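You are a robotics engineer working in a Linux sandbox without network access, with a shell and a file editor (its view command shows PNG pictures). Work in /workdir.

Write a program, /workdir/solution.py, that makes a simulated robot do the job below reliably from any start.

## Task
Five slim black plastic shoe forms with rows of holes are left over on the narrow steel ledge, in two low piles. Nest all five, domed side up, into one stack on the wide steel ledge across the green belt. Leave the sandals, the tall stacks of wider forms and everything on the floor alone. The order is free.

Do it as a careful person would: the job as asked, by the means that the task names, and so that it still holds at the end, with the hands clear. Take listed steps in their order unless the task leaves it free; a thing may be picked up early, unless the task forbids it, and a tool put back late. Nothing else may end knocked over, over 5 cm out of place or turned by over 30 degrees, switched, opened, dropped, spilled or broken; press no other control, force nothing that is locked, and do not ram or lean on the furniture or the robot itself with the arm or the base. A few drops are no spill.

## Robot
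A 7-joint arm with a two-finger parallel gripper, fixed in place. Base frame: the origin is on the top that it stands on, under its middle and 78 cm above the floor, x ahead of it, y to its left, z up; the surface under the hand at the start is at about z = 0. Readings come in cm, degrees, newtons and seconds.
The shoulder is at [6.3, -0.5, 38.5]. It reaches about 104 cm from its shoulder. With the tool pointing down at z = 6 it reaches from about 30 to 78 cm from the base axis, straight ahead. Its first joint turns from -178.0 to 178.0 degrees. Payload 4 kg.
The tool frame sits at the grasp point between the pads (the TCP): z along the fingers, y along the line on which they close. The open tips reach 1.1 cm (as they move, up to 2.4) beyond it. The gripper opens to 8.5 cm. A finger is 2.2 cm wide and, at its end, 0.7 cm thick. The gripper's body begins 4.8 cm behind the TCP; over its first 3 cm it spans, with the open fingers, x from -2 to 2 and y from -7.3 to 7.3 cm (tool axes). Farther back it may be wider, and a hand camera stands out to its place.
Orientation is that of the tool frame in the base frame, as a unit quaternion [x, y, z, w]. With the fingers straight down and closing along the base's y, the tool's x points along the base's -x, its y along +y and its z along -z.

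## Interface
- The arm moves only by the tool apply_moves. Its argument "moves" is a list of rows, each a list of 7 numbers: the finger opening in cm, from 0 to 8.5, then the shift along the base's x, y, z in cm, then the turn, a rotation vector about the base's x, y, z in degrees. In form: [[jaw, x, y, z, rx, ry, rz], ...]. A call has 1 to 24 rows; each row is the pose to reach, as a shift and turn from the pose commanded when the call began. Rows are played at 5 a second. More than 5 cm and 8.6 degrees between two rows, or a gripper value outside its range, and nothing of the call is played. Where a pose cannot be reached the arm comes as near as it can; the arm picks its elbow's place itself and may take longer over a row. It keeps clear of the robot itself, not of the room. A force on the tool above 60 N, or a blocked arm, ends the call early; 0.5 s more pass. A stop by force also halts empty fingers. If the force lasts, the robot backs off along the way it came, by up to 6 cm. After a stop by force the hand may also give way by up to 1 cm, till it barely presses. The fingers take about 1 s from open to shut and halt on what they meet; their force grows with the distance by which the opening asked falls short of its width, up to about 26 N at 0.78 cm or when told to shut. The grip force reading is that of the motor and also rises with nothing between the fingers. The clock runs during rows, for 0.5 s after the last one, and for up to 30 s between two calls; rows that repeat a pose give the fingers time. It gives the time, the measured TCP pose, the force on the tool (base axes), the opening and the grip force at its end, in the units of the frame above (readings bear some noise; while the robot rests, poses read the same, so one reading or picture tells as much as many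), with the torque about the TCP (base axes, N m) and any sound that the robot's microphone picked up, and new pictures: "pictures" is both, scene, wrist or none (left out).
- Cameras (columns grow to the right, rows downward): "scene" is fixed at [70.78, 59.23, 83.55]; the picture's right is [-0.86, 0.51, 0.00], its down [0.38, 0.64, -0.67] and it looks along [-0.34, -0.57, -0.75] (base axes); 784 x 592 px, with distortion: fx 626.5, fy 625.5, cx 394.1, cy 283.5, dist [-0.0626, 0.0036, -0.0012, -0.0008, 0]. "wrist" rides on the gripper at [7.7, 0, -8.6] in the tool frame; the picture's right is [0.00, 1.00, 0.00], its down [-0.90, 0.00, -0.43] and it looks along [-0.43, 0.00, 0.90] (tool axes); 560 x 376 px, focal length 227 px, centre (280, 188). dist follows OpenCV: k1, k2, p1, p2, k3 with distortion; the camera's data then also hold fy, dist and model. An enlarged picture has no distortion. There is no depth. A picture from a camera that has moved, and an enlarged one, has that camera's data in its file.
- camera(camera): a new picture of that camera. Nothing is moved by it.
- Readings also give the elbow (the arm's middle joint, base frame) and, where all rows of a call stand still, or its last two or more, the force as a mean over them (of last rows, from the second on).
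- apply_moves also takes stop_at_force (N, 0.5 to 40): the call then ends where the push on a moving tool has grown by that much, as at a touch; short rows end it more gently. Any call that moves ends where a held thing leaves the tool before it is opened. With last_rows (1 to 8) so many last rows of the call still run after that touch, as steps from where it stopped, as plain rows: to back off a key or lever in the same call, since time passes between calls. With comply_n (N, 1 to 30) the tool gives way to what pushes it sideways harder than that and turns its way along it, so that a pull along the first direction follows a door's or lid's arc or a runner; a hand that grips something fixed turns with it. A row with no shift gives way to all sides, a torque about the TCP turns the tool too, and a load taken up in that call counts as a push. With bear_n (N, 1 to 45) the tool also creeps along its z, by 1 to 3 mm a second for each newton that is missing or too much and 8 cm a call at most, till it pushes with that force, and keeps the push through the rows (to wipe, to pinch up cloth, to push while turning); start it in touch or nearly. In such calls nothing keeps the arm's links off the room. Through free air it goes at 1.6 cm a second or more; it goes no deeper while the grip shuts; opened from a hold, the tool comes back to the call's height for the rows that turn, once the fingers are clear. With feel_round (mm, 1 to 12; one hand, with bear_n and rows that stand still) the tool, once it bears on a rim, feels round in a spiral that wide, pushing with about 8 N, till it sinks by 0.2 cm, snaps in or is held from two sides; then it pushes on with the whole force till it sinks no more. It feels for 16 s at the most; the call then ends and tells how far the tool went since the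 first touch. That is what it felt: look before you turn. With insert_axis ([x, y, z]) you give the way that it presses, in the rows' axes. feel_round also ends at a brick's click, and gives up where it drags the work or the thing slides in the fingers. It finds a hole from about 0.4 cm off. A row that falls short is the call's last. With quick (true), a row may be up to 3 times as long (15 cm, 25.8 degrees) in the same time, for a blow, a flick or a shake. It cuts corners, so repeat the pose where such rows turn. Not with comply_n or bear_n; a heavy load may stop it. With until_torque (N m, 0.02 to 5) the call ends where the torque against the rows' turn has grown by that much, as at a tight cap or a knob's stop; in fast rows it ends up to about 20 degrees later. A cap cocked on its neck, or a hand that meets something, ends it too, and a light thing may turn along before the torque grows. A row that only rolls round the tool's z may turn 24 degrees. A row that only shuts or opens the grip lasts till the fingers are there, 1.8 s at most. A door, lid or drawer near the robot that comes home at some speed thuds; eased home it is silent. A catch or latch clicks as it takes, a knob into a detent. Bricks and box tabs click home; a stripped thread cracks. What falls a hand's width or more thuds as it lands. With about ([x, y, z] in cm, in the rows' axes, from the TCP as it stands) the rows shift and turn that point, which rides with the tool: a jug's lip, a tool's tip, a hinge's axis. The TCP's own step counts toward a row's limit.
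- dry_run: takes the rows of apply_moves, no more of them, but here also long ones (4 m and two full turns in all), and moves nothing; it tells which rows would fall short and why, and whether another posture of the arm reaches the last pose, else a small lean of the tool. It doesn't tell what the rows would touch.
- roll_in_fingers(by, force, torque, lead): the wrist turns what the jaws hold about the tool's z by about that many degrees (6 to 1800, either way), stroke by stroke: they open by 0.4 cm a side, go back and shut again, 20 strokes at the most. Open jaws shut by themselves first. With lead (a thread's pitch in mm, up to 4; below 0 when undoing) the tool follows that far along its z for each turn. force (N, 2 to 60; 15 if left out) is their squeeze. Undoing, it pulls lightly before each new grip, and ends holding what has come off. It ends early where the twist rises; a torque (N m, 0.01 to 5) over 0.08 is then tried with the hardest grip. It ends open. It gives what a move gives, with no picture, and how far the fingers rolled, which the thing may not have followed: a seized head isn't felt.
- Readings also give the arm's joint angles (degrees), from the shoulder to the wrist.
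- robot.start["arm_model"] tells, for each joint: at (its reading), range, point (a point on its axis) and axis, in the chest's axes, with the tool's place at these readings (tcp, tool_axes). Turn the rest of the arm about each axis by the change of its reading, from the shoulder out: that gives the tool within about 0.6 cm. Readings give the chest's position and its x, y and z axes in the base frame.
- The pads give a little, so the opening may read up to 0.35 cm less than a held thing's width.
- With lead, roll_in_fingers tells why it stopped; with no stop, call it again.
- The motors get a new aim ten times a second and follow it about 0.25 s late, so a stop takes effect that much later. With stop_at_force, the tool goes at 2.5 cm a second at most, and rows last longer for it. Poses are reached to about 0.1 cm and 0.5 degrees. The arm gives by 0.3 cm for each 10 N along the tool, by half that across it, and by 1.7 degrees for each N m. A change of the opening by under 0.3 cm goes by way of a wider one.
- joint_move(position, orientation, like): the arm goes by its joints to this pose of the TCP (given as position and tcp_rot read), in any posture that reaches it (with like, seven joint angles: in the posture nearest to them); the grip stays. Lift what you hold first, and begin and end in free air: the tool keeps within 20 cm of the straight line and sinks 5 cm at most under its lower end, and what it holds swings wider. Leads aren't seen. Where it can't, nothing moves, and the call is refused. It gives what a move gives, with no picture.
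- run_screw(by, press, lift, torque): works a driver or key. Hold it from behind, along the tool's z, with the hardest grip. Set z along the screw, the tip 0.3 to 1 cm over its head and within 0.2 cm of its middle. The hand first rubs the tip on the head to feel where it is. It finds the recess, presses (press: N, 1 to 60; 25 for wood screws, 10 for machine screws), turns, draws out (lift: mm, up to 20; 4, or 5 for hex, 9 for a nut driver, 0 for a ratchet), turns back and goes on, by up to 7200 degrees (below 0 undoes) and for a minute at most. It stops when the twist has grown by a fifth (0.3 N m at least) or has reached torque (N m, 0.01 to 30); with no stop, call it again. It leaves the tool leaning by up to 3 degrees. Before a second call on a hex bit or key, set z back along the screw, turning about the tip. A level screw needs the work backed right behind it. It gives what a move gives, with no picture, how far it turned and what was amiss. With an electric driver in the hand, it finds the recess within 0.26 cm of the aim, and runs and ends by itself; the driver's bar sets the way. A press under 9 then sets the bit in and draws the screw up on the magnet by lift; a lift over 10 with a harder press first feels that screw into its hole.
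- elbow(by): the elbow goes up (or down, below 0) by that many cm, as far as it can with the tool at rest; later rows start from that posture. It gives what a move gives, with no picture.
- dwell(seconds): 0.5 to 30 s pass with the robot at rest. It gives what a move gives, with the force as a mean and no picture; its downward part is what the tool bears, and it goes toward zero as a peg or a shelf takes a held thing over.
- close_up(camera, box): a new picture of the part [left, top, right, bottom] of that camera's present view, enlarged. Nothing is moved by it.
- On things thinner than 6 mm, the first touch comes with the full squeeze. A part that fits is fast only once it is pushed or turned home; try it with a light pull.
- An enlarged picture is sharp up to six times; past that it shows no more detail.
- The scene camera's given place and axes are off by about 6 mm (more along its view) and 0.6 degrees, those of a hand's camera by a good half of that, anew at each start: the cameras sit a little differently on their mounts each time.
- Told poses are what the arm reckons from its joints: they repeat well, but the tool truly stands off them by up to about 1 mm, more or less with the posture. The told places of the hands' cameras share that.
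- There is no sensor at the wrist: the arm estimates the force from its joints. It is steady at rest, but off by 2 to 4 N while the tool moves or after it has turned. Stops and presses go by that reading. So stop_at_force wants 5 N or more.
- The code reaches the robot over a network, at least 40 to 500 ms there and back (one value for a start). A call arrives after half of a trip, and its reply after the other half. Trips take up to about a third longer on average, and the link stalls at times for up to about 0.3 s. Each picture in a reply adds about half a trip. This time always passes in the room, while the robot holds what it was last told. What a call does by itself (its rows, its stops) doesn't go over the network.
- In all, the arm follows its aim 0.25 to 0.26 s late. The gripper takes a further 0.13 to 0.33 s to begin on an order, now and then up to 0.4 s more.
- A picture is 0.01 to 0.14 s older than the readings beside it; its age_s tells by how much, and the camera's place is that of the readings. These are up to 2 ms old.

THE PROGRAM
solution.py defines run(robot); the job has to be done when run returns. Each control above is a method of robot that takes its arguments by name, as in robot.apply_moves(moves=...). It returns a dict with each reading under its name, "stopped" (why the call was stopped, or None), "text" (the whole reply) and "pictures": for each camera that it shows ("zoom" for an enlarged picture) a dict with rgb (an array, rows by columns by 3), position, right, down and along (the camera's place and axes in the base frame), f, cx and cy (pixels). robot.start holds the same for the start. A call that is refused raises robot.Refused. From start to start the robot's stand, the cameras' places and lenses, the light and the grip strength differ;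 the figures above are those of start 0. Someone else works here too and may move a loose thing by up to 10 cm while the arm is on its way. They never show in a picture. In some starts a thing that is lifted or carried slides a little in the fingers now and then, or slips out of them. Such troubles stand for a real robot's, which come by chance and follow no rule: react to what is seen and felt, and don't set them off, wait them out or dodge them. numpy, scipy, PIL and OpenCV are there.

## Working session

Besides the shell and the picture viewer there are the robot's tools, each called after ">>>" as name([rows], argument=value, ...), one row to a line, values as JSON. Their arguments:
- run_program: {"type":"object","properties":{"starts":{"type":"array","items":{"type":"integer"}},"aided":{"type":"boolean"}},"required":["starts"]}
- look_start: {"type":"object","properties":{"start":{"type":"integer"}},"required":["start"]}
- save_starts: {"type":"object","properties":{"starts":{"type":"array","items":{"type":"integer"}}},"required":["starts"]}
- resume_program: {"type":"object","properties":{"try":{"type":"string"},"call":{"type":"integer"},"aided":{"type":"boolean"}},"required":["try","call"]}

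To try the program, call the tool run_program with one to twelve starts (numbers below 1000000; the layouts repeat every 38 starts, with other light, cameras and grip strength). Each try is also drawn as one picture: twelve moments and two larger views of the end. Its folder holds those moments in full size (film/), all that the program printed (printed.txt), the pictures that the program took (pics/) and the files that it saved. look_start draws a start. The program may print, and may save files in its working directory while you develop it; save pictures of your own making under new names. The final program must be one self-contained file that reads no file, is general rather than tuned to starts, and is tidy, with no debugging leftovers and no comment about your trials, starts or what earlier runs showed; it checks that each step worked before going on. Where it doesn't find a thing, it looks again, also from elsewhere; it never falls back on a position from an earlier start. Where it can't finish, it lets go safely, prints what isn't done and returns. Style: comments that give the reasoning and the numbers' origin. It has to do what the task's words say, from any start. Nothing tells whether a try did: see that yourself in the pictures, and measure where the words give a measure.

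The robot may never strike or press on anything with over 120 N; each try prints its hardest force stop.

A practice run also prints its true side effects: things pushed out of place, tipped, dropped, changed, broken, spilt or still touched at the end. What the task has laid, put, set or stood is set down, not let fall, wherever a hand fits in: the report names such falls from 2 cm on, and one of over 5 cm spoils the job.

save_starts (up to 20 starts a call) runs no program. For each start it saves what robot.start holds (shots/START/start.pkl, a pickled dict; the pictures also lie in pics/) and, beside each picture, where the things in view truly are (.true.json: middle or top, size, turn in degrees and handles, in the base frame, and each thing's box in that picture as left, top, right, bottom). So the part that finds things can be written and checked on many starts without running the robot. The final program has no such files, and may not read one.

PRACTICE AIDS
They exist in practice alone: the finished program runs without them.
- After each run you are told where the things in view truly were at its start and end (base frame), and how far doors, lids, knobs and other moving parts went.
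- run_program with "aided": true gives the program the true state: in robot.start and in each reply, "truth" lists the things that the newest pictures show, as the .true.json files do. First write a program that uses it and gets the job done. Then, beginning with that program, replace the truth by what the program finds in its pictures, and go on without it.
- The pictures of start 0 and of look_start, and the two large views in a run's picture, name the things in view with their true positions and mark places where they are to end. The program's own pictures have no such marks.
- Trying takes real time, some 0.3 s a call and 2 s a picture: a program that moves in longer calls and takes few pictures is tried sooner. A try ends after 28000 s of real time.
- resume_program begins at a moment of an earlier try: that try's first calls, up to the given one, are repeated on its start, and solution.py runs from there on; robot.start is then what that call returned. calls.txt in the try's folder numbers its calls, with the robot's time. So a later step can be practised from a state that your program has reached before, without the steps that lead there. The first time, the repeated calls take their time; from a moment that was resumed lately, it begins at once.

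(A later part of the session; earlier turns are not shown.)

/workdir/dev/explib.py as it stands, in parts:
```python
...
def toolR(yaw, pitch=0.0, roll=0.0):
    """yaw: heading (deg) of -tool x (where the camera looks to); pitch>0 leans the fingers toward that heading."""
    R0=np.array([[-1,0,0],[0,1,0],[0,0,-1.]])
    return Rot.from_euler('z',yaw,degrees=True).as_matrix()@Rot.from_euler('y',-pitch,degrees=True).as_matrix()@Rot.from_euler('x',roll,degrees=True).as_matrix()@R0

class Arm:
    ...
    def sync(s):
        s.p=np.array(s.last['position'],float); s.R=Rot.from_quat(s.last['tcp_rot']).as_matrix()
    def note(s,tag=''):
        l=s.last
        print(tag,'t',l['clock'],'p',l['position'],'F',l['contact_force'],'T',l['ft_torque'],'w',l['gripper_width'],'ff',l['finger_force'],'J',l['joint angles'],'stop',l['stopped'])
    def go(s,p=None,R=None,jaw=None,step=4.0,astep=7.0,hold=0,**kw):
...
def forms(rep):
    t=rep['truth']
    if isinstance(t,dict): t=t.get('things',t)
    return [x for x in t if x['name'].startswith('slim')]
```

View /tmp/v/c.png

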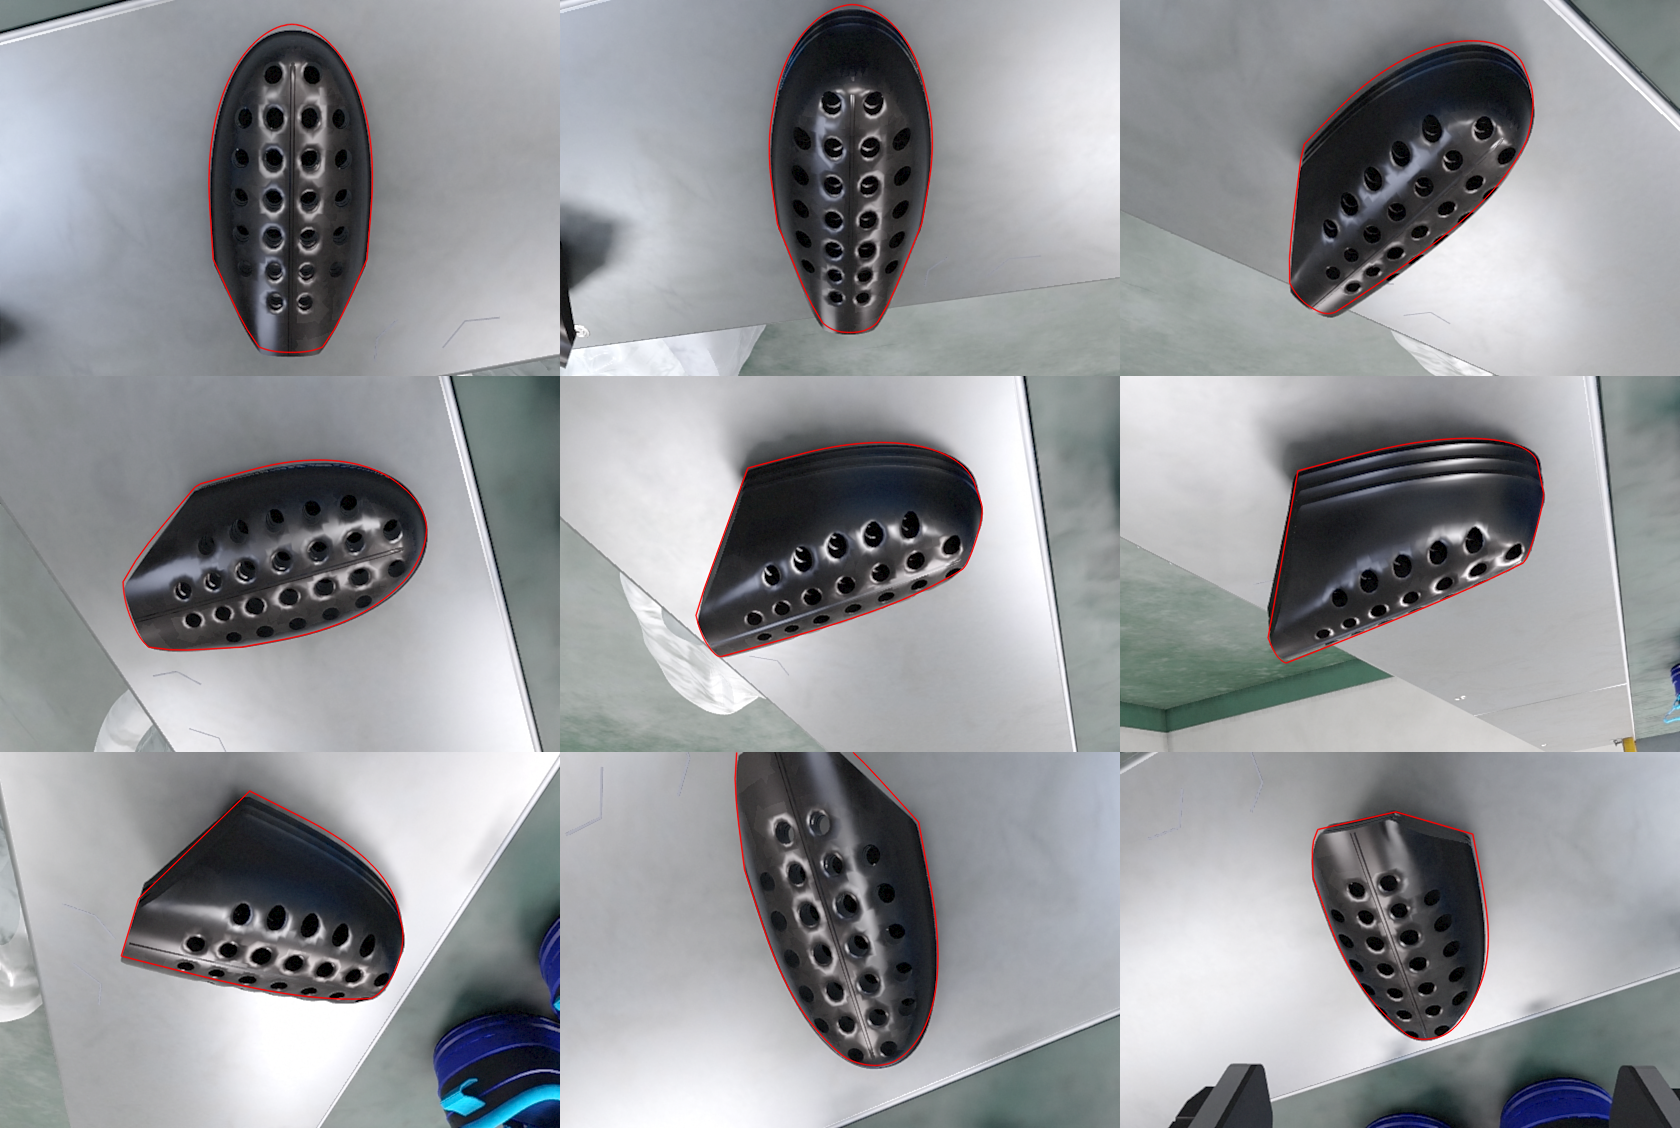

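```bash
cd /workdir/dev; cat > e2.py <<'E'
def show(a,tag):
    a.note(tag)
    for f in forms(a.last): print('      ',f['centre'],f['yaw'],f['tilt'],f['foot_top_z'])
def run(robot):
    a=Arm(robot)
    def near(c):
        return sorted([f for f in forms(a.last) if np.hypot(*(np.array(f['centre'][:2])-c))<8],key=lambda f:f['centre'][2])
    c=np.array([60.05,-18.5])
    a.go([55,-15,22],toolR(2),pictures='wrist')
    for z,yy,jaw in ((1.65,-1,0),(1.65,-1,6.8),(2.0,-1,0),(2.4,-1,0),(3.0,-1,0),(3.6,-1,0)):
        fs=near(c); f=fs[0]; c=np.array(f['centre'][:2]); yaw=f['yaw']
        toe=np.array([-np.sin(np.radians(yaw)),np.cos(np.radians(yaw))])
        g=c+yy*toe; R=toolR(yaw-90)
        print('=== z',z,'y',yy,'jaw',jaw)
        a.go([*g,10],R,jaw=8.5); a.go([*g,z],step=2,hold=1); a.note('down')
        a.go(jaw=jaw,hold=3); show(a,'shut')
        a.go([*g,z+6],step=1.5,hold=2,pictures='wrist'); show(a,'lift')
        a.last=robot.dwell(seconds=3); show(a,'dwell')
        a.go([*g,z],step=1.5,hold=1); a.go(jaw=8.5,hold=2); a.go([*g,12],pictures='wrist'); show(a,'released')
E
cat explib.py e2.py > ../solution.py
```

```text
(no output)
```

>>> run_program(starts=[0], aided=true)

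```text
start 0: the program ran to its end; ended at 94 s after 49 calls; force stops 0; side effects: none; picture: runs/004_start0/film.png
truly, at the start (base frame, cm): slim shoe form middle [74.1, -1.7, 3.6], turned 33.0 degrees; slim shoe form middle [74.1, -1.7, 2.9], turned 33.0 degrees; slim shoe form middle [74.0, -1.7, 2.3], turned 33.0 degrees; slim shoe form middle [60.1, -18.5, 3.0], turned 92.0 degrees; slim shoe form middle [60.0, -18.5, 2.3], turned 92.0 degrees; sandal strap middle [54.7, 14.1, 5.7], turned to -0.0 degrees (shut 0.0, open 125.0); sandal strap middle [64.6, 22.4, 5.7], turned to -0.0 degrees (shut 0.0, open 125.0); sandal middle [56.3, 12.9, 3.5], turned 43.0 degrees; sandal strap middle [42.0, -1.4, 5.7], turned to -0.0 degrees (shut 0.0, open 125.0); sandal middle [65.3, 20.5, 3.5], turned 28.0 degrees; sandal middle [43.5, -2.6, 3.5], turned 43.0 degrees; sandal strap middle [35.3, -9.6, 5.7], turned to -0.0 degrees (shut 0.0, open 125.0)
truly, at the end (base frame, cm): slim shoe form middle [74.1, -1.7, 3.6], turned 33.0 degrees; slim shoe form middle [74.1, -1.7, 2.9], turned 33.0 degrees; slim shoe form middle [74.0, -1.7, 2.3], turned 33.0 degrees; slim shoe form middle [59.7, -18.1, 2.9], turned 92.0 degrees; slim shoe form middle [60.0, -18.1, 2.3], turned 92.0 degrees; wide shoe form middle [47.3, -29.0, 11.6], turned 46.0 degrees; wide shoe form middle [47.4, -29.1, 11.0], turned 46.0 degrees; wide shoe form middle [47.2, -28.9, 12.2], turned 46.0 degrees; wide shoe form middle [47.4, -29.1, 10.5], turned 46.0 degrees; wide shoe form middle [47.2, -28.9, 12.8], turned 46.0 degrees; wide shoe form middle [47.5, -29.2, 9.9], turned 46.0 degrees; wide shoe form middle [47.1, -28.8, 13.4], turned 46.0 degrees; wide shoe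 form middle [47.6, -29.3, 9.3], turned 46.0 degrees; wide shoe form middle [47.7, -29.3, 8.7], turned 46.0 degrees; wide shoe form middle [47.1, -28.8, 14.0], turned 46.0 degrees; wide shoe form middle [47.7, -29.4, 8.1], turned 46.0 degrees
truly, parts that move: sandal strap turns from 0 (shut) to 125 (open) degrees: -0 at the start, -0 to -0 on the way, -0 at the end; sandal strap turns from 0 (shut) to 125 (open) degrees: -0 at the start, -0 to -0 on the way, -0 at the end; sandal strap turns from 0 (shut) to 125 (open) degrees: -0 at the start, -0 to -0 on the way, -0 at the end; sandal strap turns from 0 (shut) to 125 (open) degrees: -0 at the start, -0 to -0 on the way, -0 at the end
3.0 0 [0.0, 4.7]
       [59.7, -18.1, 8.9] 92.0 0 [6.5, 11.2]
       [60.0, -18.1, 2.3] 92.0 0 [0.0, 4.7]
dwell t 74.4 p [60.96, -18.13, 8.99] F [-1.3, 0.5, -1.3] T [-0.06, -0.16, -0.03] w 6.71 ff 25.7 J [-38.2, 64.4, -41.0, 76.0, 45.5, 56.2, 170.0] stop None
       [74.1, -1.7, 3.6] 33.0 0 [1.2, 5.9]
       [74.1, -1.7, 2.9] 33.0 0 [0.6, 5.3]
       [74.0, -1.7, 2.3] 33.0 0 [0.0, 4.7]
       [59.7, -18.1, 8.9] 92.0 0 [6.5, 11.2]
       [60.0, -18.1, 2.3] 92.0 0 [0.0, 4.7]
released t 79.1 p [61.02, -18.19, 12.11] F [-1.0, 0.4, -0.8] T [-0.04, -0.19, -0.17] w 8.53 ff 0.0 J [-38.7, 61.7, -42.2, 75.6, 43.7, 59.0, 171.2] stop None
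       [74.1, -1.7, 3.6] 33.0 0 [1.2, 5.9]
       [74.1, -1.7, 2.9] 33.0 0 [0.6, 5.3]
       [74.0, -1.7, 2.3] 33.0 0 [0.0, 4.7]
       [59.7, -18.2, 2.9] 92.0 0 [0.5, 5.2]
       [60.0, -18.2, 2.3] 92.0 0 [0.0, 4.7]
=== z 3.6 y -1 jaw 0
down t 81.6 p [61.0, -18.21, 3.58] F [-0.5, -0.3, -0.5] T [0.09, 0.04, 0.08] w 8.53 ff 0.1 J [-37.0, 69.1, -38.0, 75.8, 47.7, 51.3, 168.8] stop None
shut t 83.8 p [61.0, -18.19, 3.57] F [-0.3, -0.3, -0.9] T [0.06, 0.06, 0.06] w 6.37 ff 25.6 J [-37.0, 69.1, -38.0, 75.8, 47.7, 51.2, 168.7] stop None
       [74.1, -1.7, 3.6] 33.0 0 [1.2, 5.9]
       [74.1, -1.7, 2.9] 33.0 0 [0.6, 5.3]
       [74.0, -1.7, 2.3] 33.0 0 [0.0, 4.7]
       [59.7, -18.2, 2.9] 92.0 0 [0.5, 5.3]
       [60.0, -18.2, 2.3] 92.0 0 [0.0, 4.7]
lift t 85.7 p [60.97, -18.16, 9.62] F [-1.8, -1.7, -2.3] T [0.3, -0.42, 0.02] w 6.37 ff 25.4 J [-38.1, 63.7, -40.8, 76.0, 44.7, 56.6, 170.5] stop None
       [74.1, -1.7, 3.6] 33.0 0 [1.2, 5.9]
       [74.1, -1.7, 2.9] 33.0 0 [0.6, 5.3]
       [74.0, -1.7, 2.3] 33.0 0 [0.0, 4.7]
       [59.7, -18.1, 8.9] 92.0 0 [6.6, 11.3]
       [60.0, -18.2, 2.3] 92.0 0 [0.0, 4.7]
dwell t 89.4 p [60.96, -18.16, 9.6] F [-1.9, -1.6, -2.3] T [0.3, -0.42, 0.03] w 6.37 ff 25.3 J [-38.1, 63.7, -40.8, 76.0, 44.7, 56.5, 170.5] stop None
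       [74.1, -1.7, 3.6] 33.0 0 [1.2, 5.9]
       [74.1, -1.7, 2.9] 33.0 0 [0.6, 5.3]
       [74.0, -1.7, 2.3] 33.0 0 [0.0, 4.7]
       [59.7, -18.1, 8.9] 92.0 0 [6.6, 11.3]
       [60.0, -18.2, 2.3] 92.0 0 [0.0, 4.7]
released t 94.1 p [60.93, -18.16, 12.01] F [-0.4, -0.6, -1.7] T [0.22, 0.02, -0.04] w 8.53 ff 0.0 J [-39.1, 61.9, -42.9, 75.8, 44.5, 59.2, 170.6] stop None
       [74.1, -1.7, 3.6] 33.0 0 [1.2, 5.9]
       [74.1, -1.7, 2.9] 33.0 0 [0.6, 5.3]
       [74.0, -1.7, 2.3] 33.0 0 [0.0, 4.7]
       [59.7, -18.1, 2.9] 92.0 0 [0.5, 5.2]
       [60.0, -18.1, 2.3] 92.0 0 [0.0, 4.7]
```

```bash
cd /workdir/runs; d=$(ls -d * | tail -1); echo $d; cut -c1-190 $d/printed.txt
```

```text
004_start0
=== z 1.65 y -1 jaw 0
down t 7.1 p [61.0, -18.44, 1.72] F [0.7, -1.7, 0.1] T [0.34, 0.24, 0.13] w 8.53 ff 0.1 J [-37.1, 71.2, -37.7, 75.0, 48.9, 50.2, 168.7] stop None
shut t 9.7 p [61.01, -18.46, 1.72] F [0.0, -1.3, 1.7] T [0.28, 0.19, 0.14] w 7.44 ff 25.7 J [-37.0, 71.2, -37.7, 75.0, 48.9, 50.2, 168.6] stop None
       [74.1, -1.7, 3.6] 33.0 0 [1.2, 5.9]
       [74.1, -1.7, 2.9] 33.0 0 [0.6, 5.3]
       [74.0, -1.7, 2.3] 33.0 0 [0.0, 4.7]
       [60.1, -18.5, 3.0] 92.0 1 [0.6, 5.4]
       [60.1, -18.4, 2.3] 92.0 0 [0.0, 4.7]
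lift t 11.5 p [60.94, -18.46, 7.7] F [0.7, -0.9, -0.7] T [0.3, 0.17, -0.07] w 7.44 ff 25.9 J [-38.3, 65.6, -40.3, 75.9, 46.0, 55.1, 170.1] stop None
       [74.1, -1.7, 3.6] 33.0 0 [1.2, 5.9]
       [74.1, -1.7, 2.9] 33.0 0 [0.6, 5.3]
       [74.0, -1.7, 2.3] 33.0 0 [0.0, 4.7]
       [60.0, -18.5, 8.9] 92.0 1 [6.5, 11.3]
       [60.0, -18.4, 2.3] 92.0 0 [0.0, 4.7]
dwell t 15.2 p [60.93, -18.45, 7.68] F [0.5, -0.9, -0.5] T [0.29, 0.14, -0.03] w 7.44 ff 25.3 J [-38.3, 65.6, -40.3, 75.9, 46.0, 55.1, 170.1] stop None
       [74.1, -1.7, 3.6] 33.0 0 [1.2, 5.9]
       [74.1, -1.7, 2.9] 33.0 0 [0.6, 5.3]
       [74.0, -1.7, 2.3] 33.0 0 [0.0, 4.7]
       [60.0, -18.4, 8.9] 92.0 1 [6.5, 11.3]
       [60.0, -18.4, 2.3] 92.0 0 [0.0, 4.7]
released t 19.9 p [61.01, -18.4, 12.07] F [0.2, -0.7, -2.5] T [0.24, 0.05, -0.11] w 8.53 ff 0.0 J [-38.9, 61.7, -42.1, 75.4, 43.6, 59.0, 171.6] stop None
       [74.1, -1.7, 3.6] 33.0 0 [1.2, 5.9]
       [74.1, -1.7, 2.9] 33.0 0 [0.6, 5.3]
       [74.0, -1.7, 2.3] 33.0 0 [0.0, 4.7]
       [60.1, -18.4, 2.9] 92.0 0 [0.6, 5.3]
       [60.0, -18.4, 2.3] 92.0 0 [0.0, 4.7]
=== z 1.65 y -1 jaw 6.8
down t 22.6 p [60.99, -18.35, 1.66] F [-1.0, -0.5, -1.2] T [0.2, -0.05, 0.23] w 8.53 ff 0.0 J [-36.7, 71.0, -37.0, 75.2, 48.4, 49.7, 168.7] stop None
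shut t 24.6 p [60.98, -18.34, 1.62] F [-1.2, -0.4, -1.2] T [0.17, -0.11, 0.23] w 7.44 ff 15.6 J [-36.7, 71.0, -37.0, 75.2, 48.4, 49.6, 168.7] stop None
       [74.1, -1.7, 3.6] 33.0 0 [1.2, 5.9]
       [74.1, -1.7, 2.9] 33.0 0 [0.6, 5.3]
       [74.0, -1.7, 2.3] 33.0 0 [0.0, 4.7]
       [60.0, -18.4, 3.0] 93.0 2 [0.5, 5.5]
       [60.0, -18.3, 2.3] 92.0 0 [0.0, 4.7]
lift t 26.5 p [60.95, -18.35, 7.64] F [-0.9, -0.6, -1.4] T [0.24, 0.0, 0.1] w 7.44 ff 15.0 J [-38.4, 65.8, -40.9, 76.0, 46.7, 55.3, 169.6] stop None
       [74.1, -1.7, 3.6] 33.0 0 [1.2, 5.9]
       [74.1, -1.7, 2.9] 33.0 0 [0.6, 5.3]
       [74.0, -1.7, 2.3] 33.0 0 [0.0, 4.7]
       [60.0, -18.4, 9.0] 93.0 2 [6.5, 11.5]
       [60.0, -18.3, 2.3] 92.0 0 [0.0, 4.7]
dwell t 30.2 p [60.95, -18.35, 7.62] F [-0.8, -0.4, -1.5] T [0.19, -0.02, 0.11] w 7.44 ff 15.1 J [-38.4, 65.8, -40.9, 76.0, 46.7, 55.2, 169.5] stop None
       [74.1, -1.7, 3.6] 33.0 0 [1.2, 5.9]
       [74.1, -1.7, 2.9] 33.0 0 [0.6, 5.3]
       [74.0, -1.7, 2.3] 33.0 0 [0.0, 4.7]
       [60.0, -18.4, 9.0] 93.0 2 [6.5, 11.5]
       [60.0, -18.3, 2.3] 92.0 0 [0.0, 4.7]
released t 34.9 p [61.02, -18.38, 12.04] F [-1.0, -1.0, -1.7] T [0.23, -0.1, 0.02] w 8.53 ff 0.0 J [-39.1, 62.0, -42.7, 75.5, 44.2, 59.2, 171.1] stop None
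       [74.1, -1.7, 3.6] 33.0 0 [1.2, 5.9]
       [74.1, -1.7, 2.9] 33.0 0 [0.6, 5.3]
       [74.0, -1.7, 2.3] 33.0 0 [0.0, 4.7]
       [59.9, -18.3, 2.9] 92.0 0 [0.6, 5.3]
       [60.0, -18.3, 2.3] 92.0 0 [0.0, 4.7]
=== z 2.0 y -1 jaw 0
down t 37.4 p [60.98, -18.2, 1.99] F [0.4, 0.2, -2.1] T [0.1, 0.06, 0.1] w 8.53 ff 0.0 J [-36.9, 70.8, -37.7, 75.4, 48.9, 50.2, 168.3] stop None
shut t 39.4 p [60.99, -18.23, 2.03] F [-0.2, 0.1, -2.0] T [0.11, 0.0, 0.08] w 7.36 ff 25.5 J [-36.9, 70.7, -37.7, 75.4, 48.9, 50.2, 168.3] stop None
       [74.1, -1.7, 3.6] 33.0 0 [1.2, 5.9]
       [74.1, -1.7, 2.9] 33.0 0 [0.6, 5.3]
       [74.0, -1.7, 2.3] 33.0 0 [0.0, 4.7]
       [59.9, -18.4, 3.0] 93.0 2 [0.5, 5.5]
       [60.0, -18.3, 2.3] 92.0 0 [0.0, 4.7]
lift t 41.3 p [61.0, -18.21, 7.97] F [-1.1, -0.6, -2.5] T [0.26, -0.16, 0.03] w 7.36 ff 25.6 J [-38.1, 65.3, -40.4, 76.0, 45.9, 55.2, 169.9] stop None
       [74.1, -1.7, 3.6] 33.0 0 [1.2, 5.9]
       [74.1, -1.7, 2.9] 33.0 0 [0.6, 5.3]
       [74.0, -1.7, 2.3] 33.0 0 [0.0, 4.7]
       [59.9, -18.3, 8.9] 93.0 2 [6.4, 11.4]
       [60.0, -18.3, 2.3] 92.0 0 [0.0, 4.7]
dwell t 45.0 p [61.0, -18.21, 7.96] F [-1.2, -0.6, -2.4] T [0.25, -0.18, 0.01] w 7.36 ff 25.2 J [-38.1, 65.3, -40.4, 76.0, 45.9, 55.2, 169.9] stop None
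       [74.1, -1.7, 3.6] 33.0 0 [1.2, 5.9]
       [74.1, -1.7, 2.9] 33.0 0 [0.6, 5.3]
       [74.0, -1.7, 2.3] 33.0 0 [0.0, 4.7]
       [59.9, -18.3, 8.9] 93.0 2 [6.4, 11.4]
       [60.0, -18.3, 2.3] 92.0 0 [0.0, 4.7]
released t 49.7 p [61.0, -18.3, 12.05] F [-0.8, -1.6, -0.6] T [0.26, -0.14, 0.02] w 8.53 ff 0.0 J [-38.8, 61.7, -42.1, 75.6, 43.6, 58.9, 171.4] stop None
       [74.1, -1.7, 3.6] 33.0 0 [1.2, 5.9]
       [74.1, -1.7, 2.9] 33.0 0 [0.6, 5.3]
       [74.0, -1.7, 2.3] 33.0 0 [0.0, 4.7]
       [59.8, -18.3, 2.9] 92.0 0 [0.5, 5.2]
       [60.0, -18.2, 2.3] 92.0 0 [0.0, 4.7]
=== z 2.4 y -1 jaw 0
down t 52.2 p [60.98, -18.16, 2.38] F [-0.6, -0.4, -0.6] T [0.21, -0.04, 0.08] w 8.53 ff 0.1 J [-36.7, 70.2, -37.3, 75.5, 48.1, 50.2, 168.6] stop None
shut t 54.2 p [61.0, -18.12, 2.43] F [-0.7, -0.7, -0.6] T [0.23, -0.05, 0.07] w 7.15 ff 25.7 J [-36.7, 70.2, -37.4, 75.5, 48.1, 50.2, 168.5] stop None
       [74.1, -1.7, 3.6] 33.0 0 [1.2, 5.9]
       [74.1, -1.7, 2.9] 33.0 0 [0.6, 5.3]
       [74.0, -1.7, 2.3] 33.0 0 [0.0, 4.7]
       [59.7, -18.2, 3.0] 92.0 2 [0.4, 5.5]
       [60.0, -18.1, 2.3] 92.0 0 [0.0, 4.7]
lift t 56.1 p [60.93, -18.16, 8.4] F [-0.5, 0.2, -1.7] T [0.06, -0.13, -0.07] w 7.15 ff 25.0 J [-38.5, 65.1, -41.3, 76.1, 46.5, 55.9, 169.5] stop None
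       [74.1, -1.7, 3.6] 33.0 0 [1.2, 5.9]
       [74.1, -1.7, 2.9] 33.0 0 [0.6, 5.3]
       [74.0, -1.7, 2.3] 33.0 0 [0.0, 4.7]
       [59.7, -18.3, 9.0] 92.0 2 [6.4, 11.5]
       [60.0, -18.1, 2.3] 92.0 0 [0.0, 4.7]
dwell t 59.8 p [60.93, -18.15, 8.39] F [-0.4, 0.3, -2.0] T [0.04, -0.15, -0.07] w 7.15 ff 25.1 J [-38.5, 65.1, -41.3, 76.2, 46.5, 55.9, 169.5] stop None
       [74.1, -1.7, 3.6] 33.0 0 [1.2, 5.9]
       [74.1, -1.7, 2.9] 33.0 0 [0.6, 5.3]
       [74.0, -1.7, 2.3] 33.0 0 [0.0, 4.7]
       [59.7, -18.3, 8.9] 92.0 2 [6.4, 11.5]
       [60.0, -18.1, 2.3] 92.0 0 [0.0, 4.7]
released t 64.3 p [60.98, -18.18, 12.03] F [-0.9, -0.9, -1.7] T [0.28, 0.01, -0.01] w 8.53 ff 0.1 J [-39.0, 61.9, -42.7, 75.7, 44.3, 59.1, 170.8] stop None
       [74.1, -1.7, 3.6] 33.0 0 [1.2, 5.9]
       [74.1, -1.7, 2.9] 33.0 0 [0.6, 5.3]
       [74.0, -1.7, 2.3] 33.0 0 [0.0, 4.7]
       [59.7, -18.2, 2.9] 92.0 0 [0.5, 5.2]
       [60.0, -18.2, 2.3] 92.0 0 [0.0, 4.7]
=== z 3.0 y -1 jaw 0
down t 66.8 p [60.97, -18.17, 2.99] F [-0.8, -0.4, -1.7] T [0.12, 0.01, 0.17] w 8.53 ff 0.2 J [-37.1, 69.9, -38.3, 75.7, 48.6, 51.0, 168.3] stop None
shut t 68.9 p [60.97, -18.17, 3.01] F [-1.0, -0.3, -1.8] T [0.12, -0.03, 0.15] w 6.71 ff 25.6 J [-37.1, 69.8, -38.3, 75.7, 48.6, 51.0, 168.3] stop None
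       [74.1, -1.7, 3.6] 33.0 0 [1.2, 5.9]
       [74.1, -1.7, 2.9] 33.0 0 [0.6, 5.3]
       [74.0, -1.7, 2.3] 33.0 0 [0.0, 4.7]
       [59.7, -18.2, 2.9] 92.0 0 [0.5, 5.3]
       [60.0, -18.1, 2.3] 92.0 0 [0.0, 4.7]
lift t 70.7 p [60.96, -18.14, 8.99] F [-1.1, 0.2, -1.2] T [-0.01, -0.15, -0.05] w 6.71 ff 25.7 J [-38.2, 64.4, -41.0, 76.0, 45.5, 56.2, 170.0] stop None
       [74.1, -1.7, 3.6] 33.0 0 [1.2, 5.9]
       [74.1, -1.7, 2.9] 33.0 0 [0.6, 5.3]
       [74.0, -1.7, 2.3] 33.0 0 [0.0, 4.7]
       [59.7, -18.1, 8.9] 92.0 0 [6.5, 11.2]
       [60.0, -18.1, 2.3] 92.0 0 [0.0, 4.7]
dwell t 74.4 p [60.96, -18.13, 8.99] F [-1.3, 0.5, -1.3] T [-0.06, -0.16, -0.03] w 6.71 ff 25.7 J [-38.2, 64.4, -41.0, 76.0, 45.5, 56.2, 170.0] stop None
       [74.1, -1.7, 3.6] 33.0 0 [1.2, 5.9]
       [74.1, -1.7, 2.9] 33.0 0 [0.6, 5.3]
       [74.0, -1.7, 2.3] 33.0 0 [0.0, 4.7]
       [59.7, -18.1, 8.9] 92.0 0 [6.5, 11.2]
       [60.0, -18.1, 2.3] 92.0 0 [0.0, 4.7]
released t 79.1 p [61.02, -18.19, 12.11] F [-1.0, 0.4, -0.8] T [-0.04, -0.19, -0.17] w 8.53 ff 0.0 J [-38.7, 61.7, -42.2, 75.6, 43.7, 59.0, 171.2] stop None
       [74.1, -1.7, 3.6] 33.0 0 [1.2, 5.9]
       [74.1, -1.7, 2.9] 33.0 0 [0.6, 5.3]
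       [74.0, -1.7, 2.3] 33.0 0 [0.0, 4.7]
       [59.7, -18.2, 2.9] 92.0 0 [0.5, 5.2]
       [60.0, -18.2, 2.3] 92.0 0 [0.0, 4.7]
=== z 3.6 y -1 jaw 0
down t 81.6 p [61.0, -18.21, 3.58] F [-0.5, -0.3, -0.5] T [0.09, 0.04, 0.08] w 8.53 ff 0.1 J [-37.0, 69.1, -38.0, 75.8, 47.7, 51.3, 168.8] stop None
shut t 83.8 p [61.0, -18.19, 3.57] F [-0.3, -0.3, -0.9] T [0.06, 0.06, 0.06] w 6.37 ff 25.6 J [-37.0, 69.1, -38.0, 75.8, 47.7, 51.2, 168.7] stop None
       [74.1, -1.7, 3.6] 33.0 0 [1.2, 5.9]
       [74.1, -1.7, 2.9] 33.0 0 [0.6, 5.3]
       [74.0, -1.7, 2.3] 33.0 0 [0.0, 4.7]
       [59.7, -18.2, 2.9] 92.0 0 [0.5, 5.3]
       [60.0, -18.2, 2.3] 92.0 0 [0.0, 4.7]
lift t 85.7 p [60.97, -18.16, 9.62] F [-1.8, -1.7, -2.3] T [0.3, -0.42, 0.02] w 6.37 ff 25.4 J [-38.1, 63.7, -40.8, 76.0, 44.7, 56.6, 170.5] stop None
       [74.1, -1.7, 3.6] 33.0 0 [1.2, 5.9]
       [74.1, -1.7, 2.9] 33.0 0 [0.6, 5.3]
       [74.0, -1.7, 2.3] 33.0 0 [0.0, 4.7]
       [59.7, -18.1, 8.9] 92.0 0 [6.6, 11.3]
       [60.0, -18.2, 2.3] 92.0 0 [0.0, 4.7]
dwell t 89.4 p [60.96, -18.16, 9.6] F [-1.9, -1.6, -2.3] T [0.3, -0.42, 0.03] w 6.37 ff 25.3 J [-38.1, 63.7, -40.8, 76.0, 44.7, 56.5, 170.5] stop None
       [74.1, -1.7, 3.6] 33.0 0 [1.2, 5.9]
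       [74.1, -1.7, 2.9] 33.0 0 [0.6, 5.3]
       [74.0, -1.7, 2.3] 33.0 0 [0.0, 4.7]
       [59.7, -18.1, 8.9] 92.0 0 [6.6, 11.3]
       [60.0, -18.2, 2.3] 92.0 0 [0.0, 4.7]
released t 94.1 p [60.93, -18.16, 12.01] F [-0.4, -0.6, -1.7] T [0.22, 0.02, -0.04] w 8.53 ff 0.0 J [-39.1, 61.9, -42.9, 75.8, 44.5, 59.2, 170.6] stop None
       [74.1, -1.7, 3.6] 33.0 0 [1.2, 5.9]
       [74.1, -1.7, 2.9] 33.0 0 [0.6, 5.3]
       [74.0, -1.7, 2.3] 33.0 0 [0.0, 4.7]
       [59.7, -18.1, 2.9] 92.0 0 [0.5, 5.2]
       [60.0, -18.1, 2.3] 92.0 0 [0.0, 4.7]
```

```bash
cd /workdir/dev; cat > e3.py <<'E'
LOG=open('log.txt','w')
def log(*a): print(*a,file=LOG,flush=True)
def wrap(a): return (a+180)%360-180
def unit(d): return np.array([np.cos(np.radians(d)),np.sin(np.radians(d))])
def az(p): return np.degrees(np.arctan2(p[1],p[0]-6))
def angles(R):
    y,p,r=Rot.from_matrix(R@np.diag([-1,1,-1.])).as_euler('ZYX',degrees=True); return y,-p,r
def wrist(p,yaw,pitch): return np.array(p)-30.95*toolR(yaw,pitch)[:,2]
def reach(p,yaw,pitch): return np.linalg.norm(wrist(p,yaw,pitch)-[6,0,38.5])
class Arm2(Arm):
    def to(s,p,yaw,pitch=0,jaw=None,step=4.0,hold=0,**kw):
        if np.linalg.norm(s.p-s.last['position'])>0.25: s.sync()
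        if jaw is not None: s.jaw=jaw
        p=np.array(p,float); y0,p0,r0=angles(s.R); P0=s.p.copy()
        j7=s.last['joint angles'][6]; daz=wrap(az(wrist(p,yaw,pitch))-az(wrist(P0,y0,p0)))
        dy=wrap(j7+yaw-y0-daz)-j7+daz
        if abs(wrap(yaw-y0))<10 and abs(daz)<10: dy=wrap(yaw-y0)
        n=int(max(1,np.ceil(np.linalg.norm(p-P0)/step),np.ceil(np.hypot(dy,pitch-p0)/7.5)))
        poses=[(P0+(p-P0)*t,toolR(y0+dy*t,p0+(pitch-p0)*t,r0*(1-t))) for t in np.arange(1,n+1)/n]
        poses+=[poses[-1]]*hold
        while poses:
            part,poses=poses[:22],poses[22:]
            rows=[[s.jaw,*(q-s.p),*Rot.from_matrix(R@s.R.T).as_rotvec(degrees=True)] for q,R in part]
            k=dict(kw)
            if poses: k.pop('pictures',None)
            s.last=s.r.apply_moves(moves=[[float(x) for x in r] for r in rows],**k)
            if s.last['stopped']: s.sync(); break
            s.p,s.R=part[-1]
        return s.last
def show(a,tag):
    l=a.last
    log(tag,'t',l['clock'],'p',l['position'],'F',l['contact_force'],'w',l['gripper_width'],'ff',l['finger_force'],'J',l['joint angles'],'stop',l['stopped'],[x for x in l if x not in KEYS])
    log('      ',' | '.join(f"{f['centre']} y{f['yaw']:.0f} t{f['tilt']}" for f in forms(l) if 'centre' in f))
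    if l['stopped']: log(l['text'])
def run(robot):
    global KEYS
    a=Arm2(robot); KEYS=set(robot.start)|{'joints allow a turn about the tool\'s z of'}
    show(a,'start')
    fs=forms(a.last)
    B=fs[0]['centre'][1]>30
    spot=np.array([56.,-17.]) if B else np.array([40.,40.])
    syaw=az(spot)+90
    k=0
    for trial in range(8):
        a.to([*a.p[:2],max(a.p[2],22)],*angles(a.R)[:2],pictures='scene')
        fs=[f for f in forms(a.last) if np.hypot(*(f['centre'][:2]-spot))>13 and f['centre'][2]>-5]
        if not fs: break
        def plan(f):
            toe=f['yaw']+90; c=np.array(f['centre'][:2]); g=np.r_[c-1.0*unit(toe),f['foot_top_z'][0]+2.5]
            opts=[]
            for flip in (0,180):
                for pitch in range(-40,41,4):
                    y=toe+flip; rel=abs(wrap(y-az(wrist(g,y,pitch))))
                    if reach(g,y,pitch)<71.5 and rel>25: opts.append((abs(pitch)+flip/60,y,pitch,flip))
            return g,*min(opts)[1:]
        f=max(fs,key=lambda f:f['centre'][2]-0.1*np.hypot(*f['centre'][:2]))
        g,yaw,pitch,flip=plan(f); log('plan',g,yaw,pitch,flip)
        a.to([*g[:2],22],yaw,pitch); a.to(g+[0,0,9],yaw,pitch,pictures='wrist'); show(a,'above')
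        fs=[x for x in forms(a.last) if np.hypot(*(np.array(x['centre'][:2])-f['centre'][:2]))<12]
        if not fs: continue
        f=max(fs,key=lambda f:f['centre'][2])
        if f['tilt']>15: log('TILTED'); break
        g,yaw,pitch,flip=plan(f)
        a.to(g+[0,0,9],yaw,pitch); a.to(g,yaw,pitch,step=2); show(a,'down')
        a.to(g,yaw,pitch,jaw=0,hold=2); show(a,'shut')
        a.to([*g[:2],13],yaw,pitch,step=2,pictures='wrist'); show(a,'lift')
        if a.last['gripper_width']<5 or a.last['stopped']: a.to(a.p+[0,0,3],yaw,pitch,jaw=8.5,hold=3,pictures='both'); show(a,'lost'); continue
        t=np.r_[spot-1.0*unit(syaw),0.62*k+2.5]
        a.to([*t[:2],13],syaw+flip,pitch,step=3,pictures='wrist'); show(a,'carried')
        if a.last['gripper_width']<5 or a.last['stopped']: a.to(a.p+[0,0,3],*angles(a.R)[:2],jaw=8.5,hold=3,pictures='both'); show(a,'lost'); continue
        a.to(t+[0,0,1],syaw+flip,pitch,step=2); show(a,'near')
        a.to(t-[0,0,0.5],syaw+flip,pitch,step=0.3,stop_at_force=5); show(a,'seat')
        a.to(a.p,syaw+flip,pitch,jaw=8.5,hold=2); a.to([*t[:2],13],syaw+flip,pitch,pictures='wrist'); show(a,'left')
        k+=1
    print('placed',k)
E
cat explib.py e3.py > ../solution.py
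```

```text
(no output)
```

>>> run_program(starts=[0,1,2,3], aided=true)

```text
start 0: the program ran to its end; ended at 23 s after 13 calls; force stops 0; side effects: form d top tipped; form d top was dropped, not set down; picture: runs/005_start0/film.png
truly, at the start (base frame, cm): slim shoe form middle [74.1, -1.7, 3.6], turned 33.0 degrees; slim shoe form middle [74.1, -1.7, 2.9], turned 33.0 degrees; slim shoe form middle [74.0, -1.7, 2.3], turned 33.0 degrees; slim shoe form middle [60.1, -18.5, 3.0], turned 92.0 degrees; slim shoe form middle [60.0, -18.5, 2.3], turned 92.0 degrees; sandal strap middle [54.7, 14.1, 5.7], turned to -0.0 degrees (shut 0.0, open 125.0); sandal strap middle [64.6, 22.4, 5.7], turned to -0.0 degrees (shut 0.0, open 125.0); sandal middle [56.3, 12.9, 3.5], turned 43.0 degrees; sandal strap middle [42.0, -1.4, 5.7], turned to -0.0 degrees (shut 0.0, open 125.0); sandal middle [65.3, 20.5, 3.5], turned 28.0 degrees; sandal middle [43.5, -2.6, 3.5], turned 43.0 degrees; sandal strap middle [35.3, -9.6, 5.7], turned to -0.0 degrees (shut 0.0, open 125.0)
truly, at the end (base frame, cm): slim shoe form middle [74.1, -1.7, 3.6], turned 33.0 degrees; slim shoe form middle [74.1, -1.7, 2.9], turned 33.0 degrees; slim shoe form middle [74.0, -1.7, 2.3], turned 33.0 degrees; slim shoe form middle [56.9, -9.3, 4.0], turned 114.0 degrees; slim shoe form middle [60.0, -18.5, 2.3], turned 92.0 degrees; sandal strap middle [42.0, -1.4, 5.7], turned to -0.0 degrees (shut 0.0, open 125.0); sandal middle [43.5, -2.6, 3.5], turned 43.0 degrees; wide shoe form middle [47.4, -29.1, 10.5], turned 46.0 degrees; wide shoe form middle [47.5, -29.2, 9.9], turned 46.0 degrees; wide shoe form middle [47.4, -29.1, 11.0], turned 46.0 degrees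; wide shoe form middle [47.6, -29.3, 9.3], turned 46.0 degrees; sandal strap middle [35.3, -9.6, 5.7], turned to -0.0 degrees (shut 0.0, open 125.0); wide shoe form middle [47.3, -29.0, 11.6], turned 46.0 degrees; wide shoe form middle [47.7, -29.3, 8.7], turned 46.0 degrees; wide shoe form middle [47.7, -29.4, 8.1], turned 46.0 degrees; wide shoe form middle [47.2, -28.9, 12.2], turned 46.0 degrees
truly, parts that move: sandal strap turns from 0 (shut) to 125 (open) degrees: -0 at the start, -0 to -0 on the way, -0 at the end; sandal strap turns from 0 (shut) to 125 (open) degrees: -0 at the start, -0 to -0 on the way, -0 at the end; sandal strap turns from 0 (shut) to 125 (open) degrees: -0 at the start, -0 to -0 on the way, -0 at the end; sandal strap turns from 0 (shut) to 125 (open) degrees: -0 at the start, -0 to -0 on the way, -0 at the end
placed 0

start 1: the program ran to its end; ended at 171 s after 70 calls; force stops 0; side effects: none; picture: runs/005_start1/film.png
truly, at the start (base frame, cm): slim shoe form middle [42.6, 40.6, 3.6], turned -147.0 degrees; wide steel ledge top [111.4, 30.1, 0.0], turned -135.0 degrees; slim shoe form middle [42.6, 40.6, 2.9], turned -147.0 degrees; slim shoe form middle [42.6, 40.5, 2.3], turned -147.0 degrees; slim shoe form middle [56.6, 57.4, 3.0], turned -88.0 degrees; slim shoe form middle [56.6, 57.4, 2.3], turned -88.0 degrees
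truly, at the end (base frame, cm): slim shoe form middle [55.9, -17.2, 2.3], turned -19.0 degrees; wide steel ledge top [111.4, 30.1, 0.0], turned -135.0 degrees; slim shoe form middle [55.9, -17.0, 2.9], turned -19.0 degrees; slim shoe form middle [55.9, -17.0, 3.5], turned -19.0 degrees; slim shoe form middle [55.9, -17.0, 4.1], turned -19.0 degrees; slim shoe form middle [56.0, -16.9, 4.7], turned -19.0 degrees; sandal strap middle [32.3, -5.2, 5.7], turned to -0.0 degrees (shut 0.0, open 125.0); emergency stop middle [44.8, -44.9, 10.0], slid to 0.0 (shut 0.0, open 0.8); direction switch middle [37.8, -41.8, 8.5], turned to 0.0 degrees (shut 0.0, open 90.0); sandal middle [30.6, -4.2, 3.5], turned -131.0 degrees; sandal strap middle [23.2, -13.7, 5.7], turned to -0.0 degrees (shut 0.0, open 125.0); sandal strap middle [52.1, 16.5, 5.7], turned to -0.0 degrees (shut 0.0, open 125.0); sandal middle [22.0, -12.1, 3.5], turned -138.0 degrees; speed dial middle [31.4, -48.1, 8.5], turned to 50.0 degrees (shut 0.0, open 100.0); sandal middle [51.3, 18.4, 3.5], turned -152.0 degrees; stop button middle [35.5, -54.7, 8.1], slid to -0.0 (shut 0.0, open 0.5)
truly, parts that move: sandal strap turns from 0 (shut) to 125 (open) degrees: -0 at the start, -0 to -0 on the way, -0 at the end; sandal strap turns from 0 (shut) to 125 (open) degrees: -0 at the start, -0 to -0 on the way, -0 at the end; sandal strap turns from 0 (shut) to 125 (open) degrees: -0 at the start, -0 to -0 on the way, -0 at the end; sandal strap turns from 0 (shut) to 125 (open) degrees: -0 at the start, -0 to -0 on the way, -0 at the end; sandal strap turns from 0 (shut) to 125 (open) degrees: -0 at the start, -0 to -0 on the way, -0 at the end; direction switch turns from 0 (shut) to 90 (open) degrees: 0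 at the start, 0 to 0 on the way, 0 at the end; emergency stop slides from 0 (shut) to 8 (open) mm: 0 at the start, 0 to 0 on the way, 0 at the end; speed dial turns from 0 (shut) to 100 (open) degrees: 50 at the start, 50 to 50 on the way, 50 at the end
placed 5

start 2: the program ran to its end; ended at 138 s after 67 calls; force stops 0; side effects: form e top tipped; form e top was dropped, not set down; picture: runs/005_start2/film.png
truly, at the start (base frame, cm): slim shoe form middle [77.6, 1.8, 3.6], turned 33.0 degrees; wide steel ledge top [8.8, 12.4, 0.0], turned 45.0 degrees; slim shoe form middle [77.6, 1.9, 2.9], turned 33.0 degrees; slim shoe form middle [77.6, 1.9, 2.3], turned 33.0 degrees; slim shoe form middle [63.6, -14.9, 3.0], turned 92.0 degrees; slim shoe form middle [63.6, -14.9, 2.3], turned 92.0 degrees; wide shoe form middle [50.6, -25.2, 14.0], turned 46.0 degrees; wide shoe form middle [50.7, -25.3, 13.4], turned 46.0 degrees; wide shoe form middle [50.7, -25.4, 12.8], turned 46.0 degrees; wide shoe form middle [50.8, -25.4, 12.2], turned 46.0 degrees; wide shoe form middle [50.8, -25.5, 11.6], turned 46.0 degrees; wide shoe form middle [50.9, -25.5, 11.0], turned 46.0 degrees; wide shoe form middle [51.0, -25.6, 10.5], turned 46.0 degrees; wide shoe form middle [51.0, -25.7, 9.9], turned 46.0 degrees; wide shoe form middle [51.1, -25.7, 9.3], turned 46.0 degrees; wide shoe form middle [51.2, -25.8, 8.7], turned 46.0 degrees
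truly, at the end (base frame, cm): slim shoe form middle [57.0, 36.1, 1.1], turned 149.0 degrees; wide steel ledge top [8.8, 12.4, 0.0], turned 45.0 degrees; slim shoe form middle [40.0, 40.0, 2.3], turned 49.0 degrees; slim shoe form middle [40.0, 40.0, 2.9], turned 49.0 degrees; slim shoe form middle [44.4, 29.6, 2.3], turned 46.0 degrees; slim shoe form middle [39.9, 40.0, 3.5], turned 49.0 degrees; sandal strap middle [68.2, 25.9, 5.7], turned to -0.0 degrees (shut 0.0, open 125.0); sandal middle [68.9, 24.1, 3.5], turned 28.0 degrees; sandal strap middle [58.3, 17.7, 5.7], turned to -0.0 degrees (shut 0.0, open 125.0); sandal middle [59.8, 16.4, 3.5], turned 43.0 degrees; sandal strap middle [45.5, 2.1, 5.7], turned to -0.0 degrees (shut 0.0, open 125.0); sandal middle [47.1, 0.9, 3.5], turned 43.0 degrees
truly, parts that move: sandal strap turns from 0 (shut) to 125 (open) degrees: -0 at the start, -0 to -0 on the way, -0 at the end; sandal strap turns from 0 (shut) to 125 (open) degrees: -0 at the start, -0 to -0 on the way, -0 at the end; sandal strap turns from 0 (shut) to 125 (open) degrees: -0 at the start, -0 to -0 on the way, -0 at the end; sandal strap turns from 0 (shut) to 125 (open) degrees: -0 at the start, -0 to -0 on the way, -0 at the end
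placed 3

start 3: the program ran to its end; ended at 139 s after 62 calls; force stops 0; side effects: none; picture: runs/005_start3/film.png
truly, at the start (base frame, cm): slim shoe form middle [74.1, -1.7, 3.6], turned 33.0 degrees; slim shoe form middle [74.1, -1.7, 2.9], turned 33.0 degrees; slim shoe form middle [74.0, -1.7, 2.3], turned 33.0 degrees; slim shoe form middle [60.1, -18.5, 3.0], turned 92.0 degrees; slim shoe form middle [60.0, -18.5, 2.3], turned 92.0 degrees; sandal strap middle [54.7, 14.1, 5.7], turned to -0.0 degrees (shut 0.0, open 125.0); sandal strap middle [64.6, 22.4, 5.7], turned to -0.0 degrees (shut 0.0, open 125.0); sandal middle [56.3, 12.9, 3.5], turned 43.0 degrees; sandal middle [65.3, 20.5, 3.5], turned 28.0 degrees
truly, at the end (base frame, cm): slim shoe form middle [40.0, 40.0, 2.9], turned 49.0 degrees; slim shoe form middle [40.0, 40.1, 4.1], turned 49.0 degrees; slim shoe form middle [40.0, 40.0, 4.7], turned 49.0 degrees; slim shoe form middle [40.1, 40.0, 2.3], turned 49.0 degrees; slim shoe form middle [40.1, 40.0, 3.5], turned 49.0 degrees; sandal strap middle [54.7, 14.1, 5.7], turned to -0.0 degrees (shut 0.0, open 125.0); sandal strap middle [64.6, 22.4, 5.7], turned to -0.0 degrees (shut 0.0, open 125.0); sandal middle [56.3, 12.9, 3.5], turned 43.0 degrees; sandal middle [65.3, 20.5, 3.5], turned 28.0 degrees; sandal strap middle [42.0, -1.4, 5.7], turned to -0.0 degrees (shut 0.0, open 125.0)
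truly, parts that move: sandal strap turns from 0 (shut) to 125 (open) degrees: -0 at the start, -0 to -0 on the way, -0 at the end; sandal strap turns from 0 (shut) to 125 (open) degrees: -0 at the start, -0 to -0 on the way, -0 at the end; sandal strap turns from 0 (shut) to 125 (open) degrees: -0 at the start, -0 to -0 on the way, -0 at the end; sandal strap turns from 0 (shut) to 125 (open) degrees: -0 at the start, -0 to -0 on the way, -0 at the end
placed 5
```

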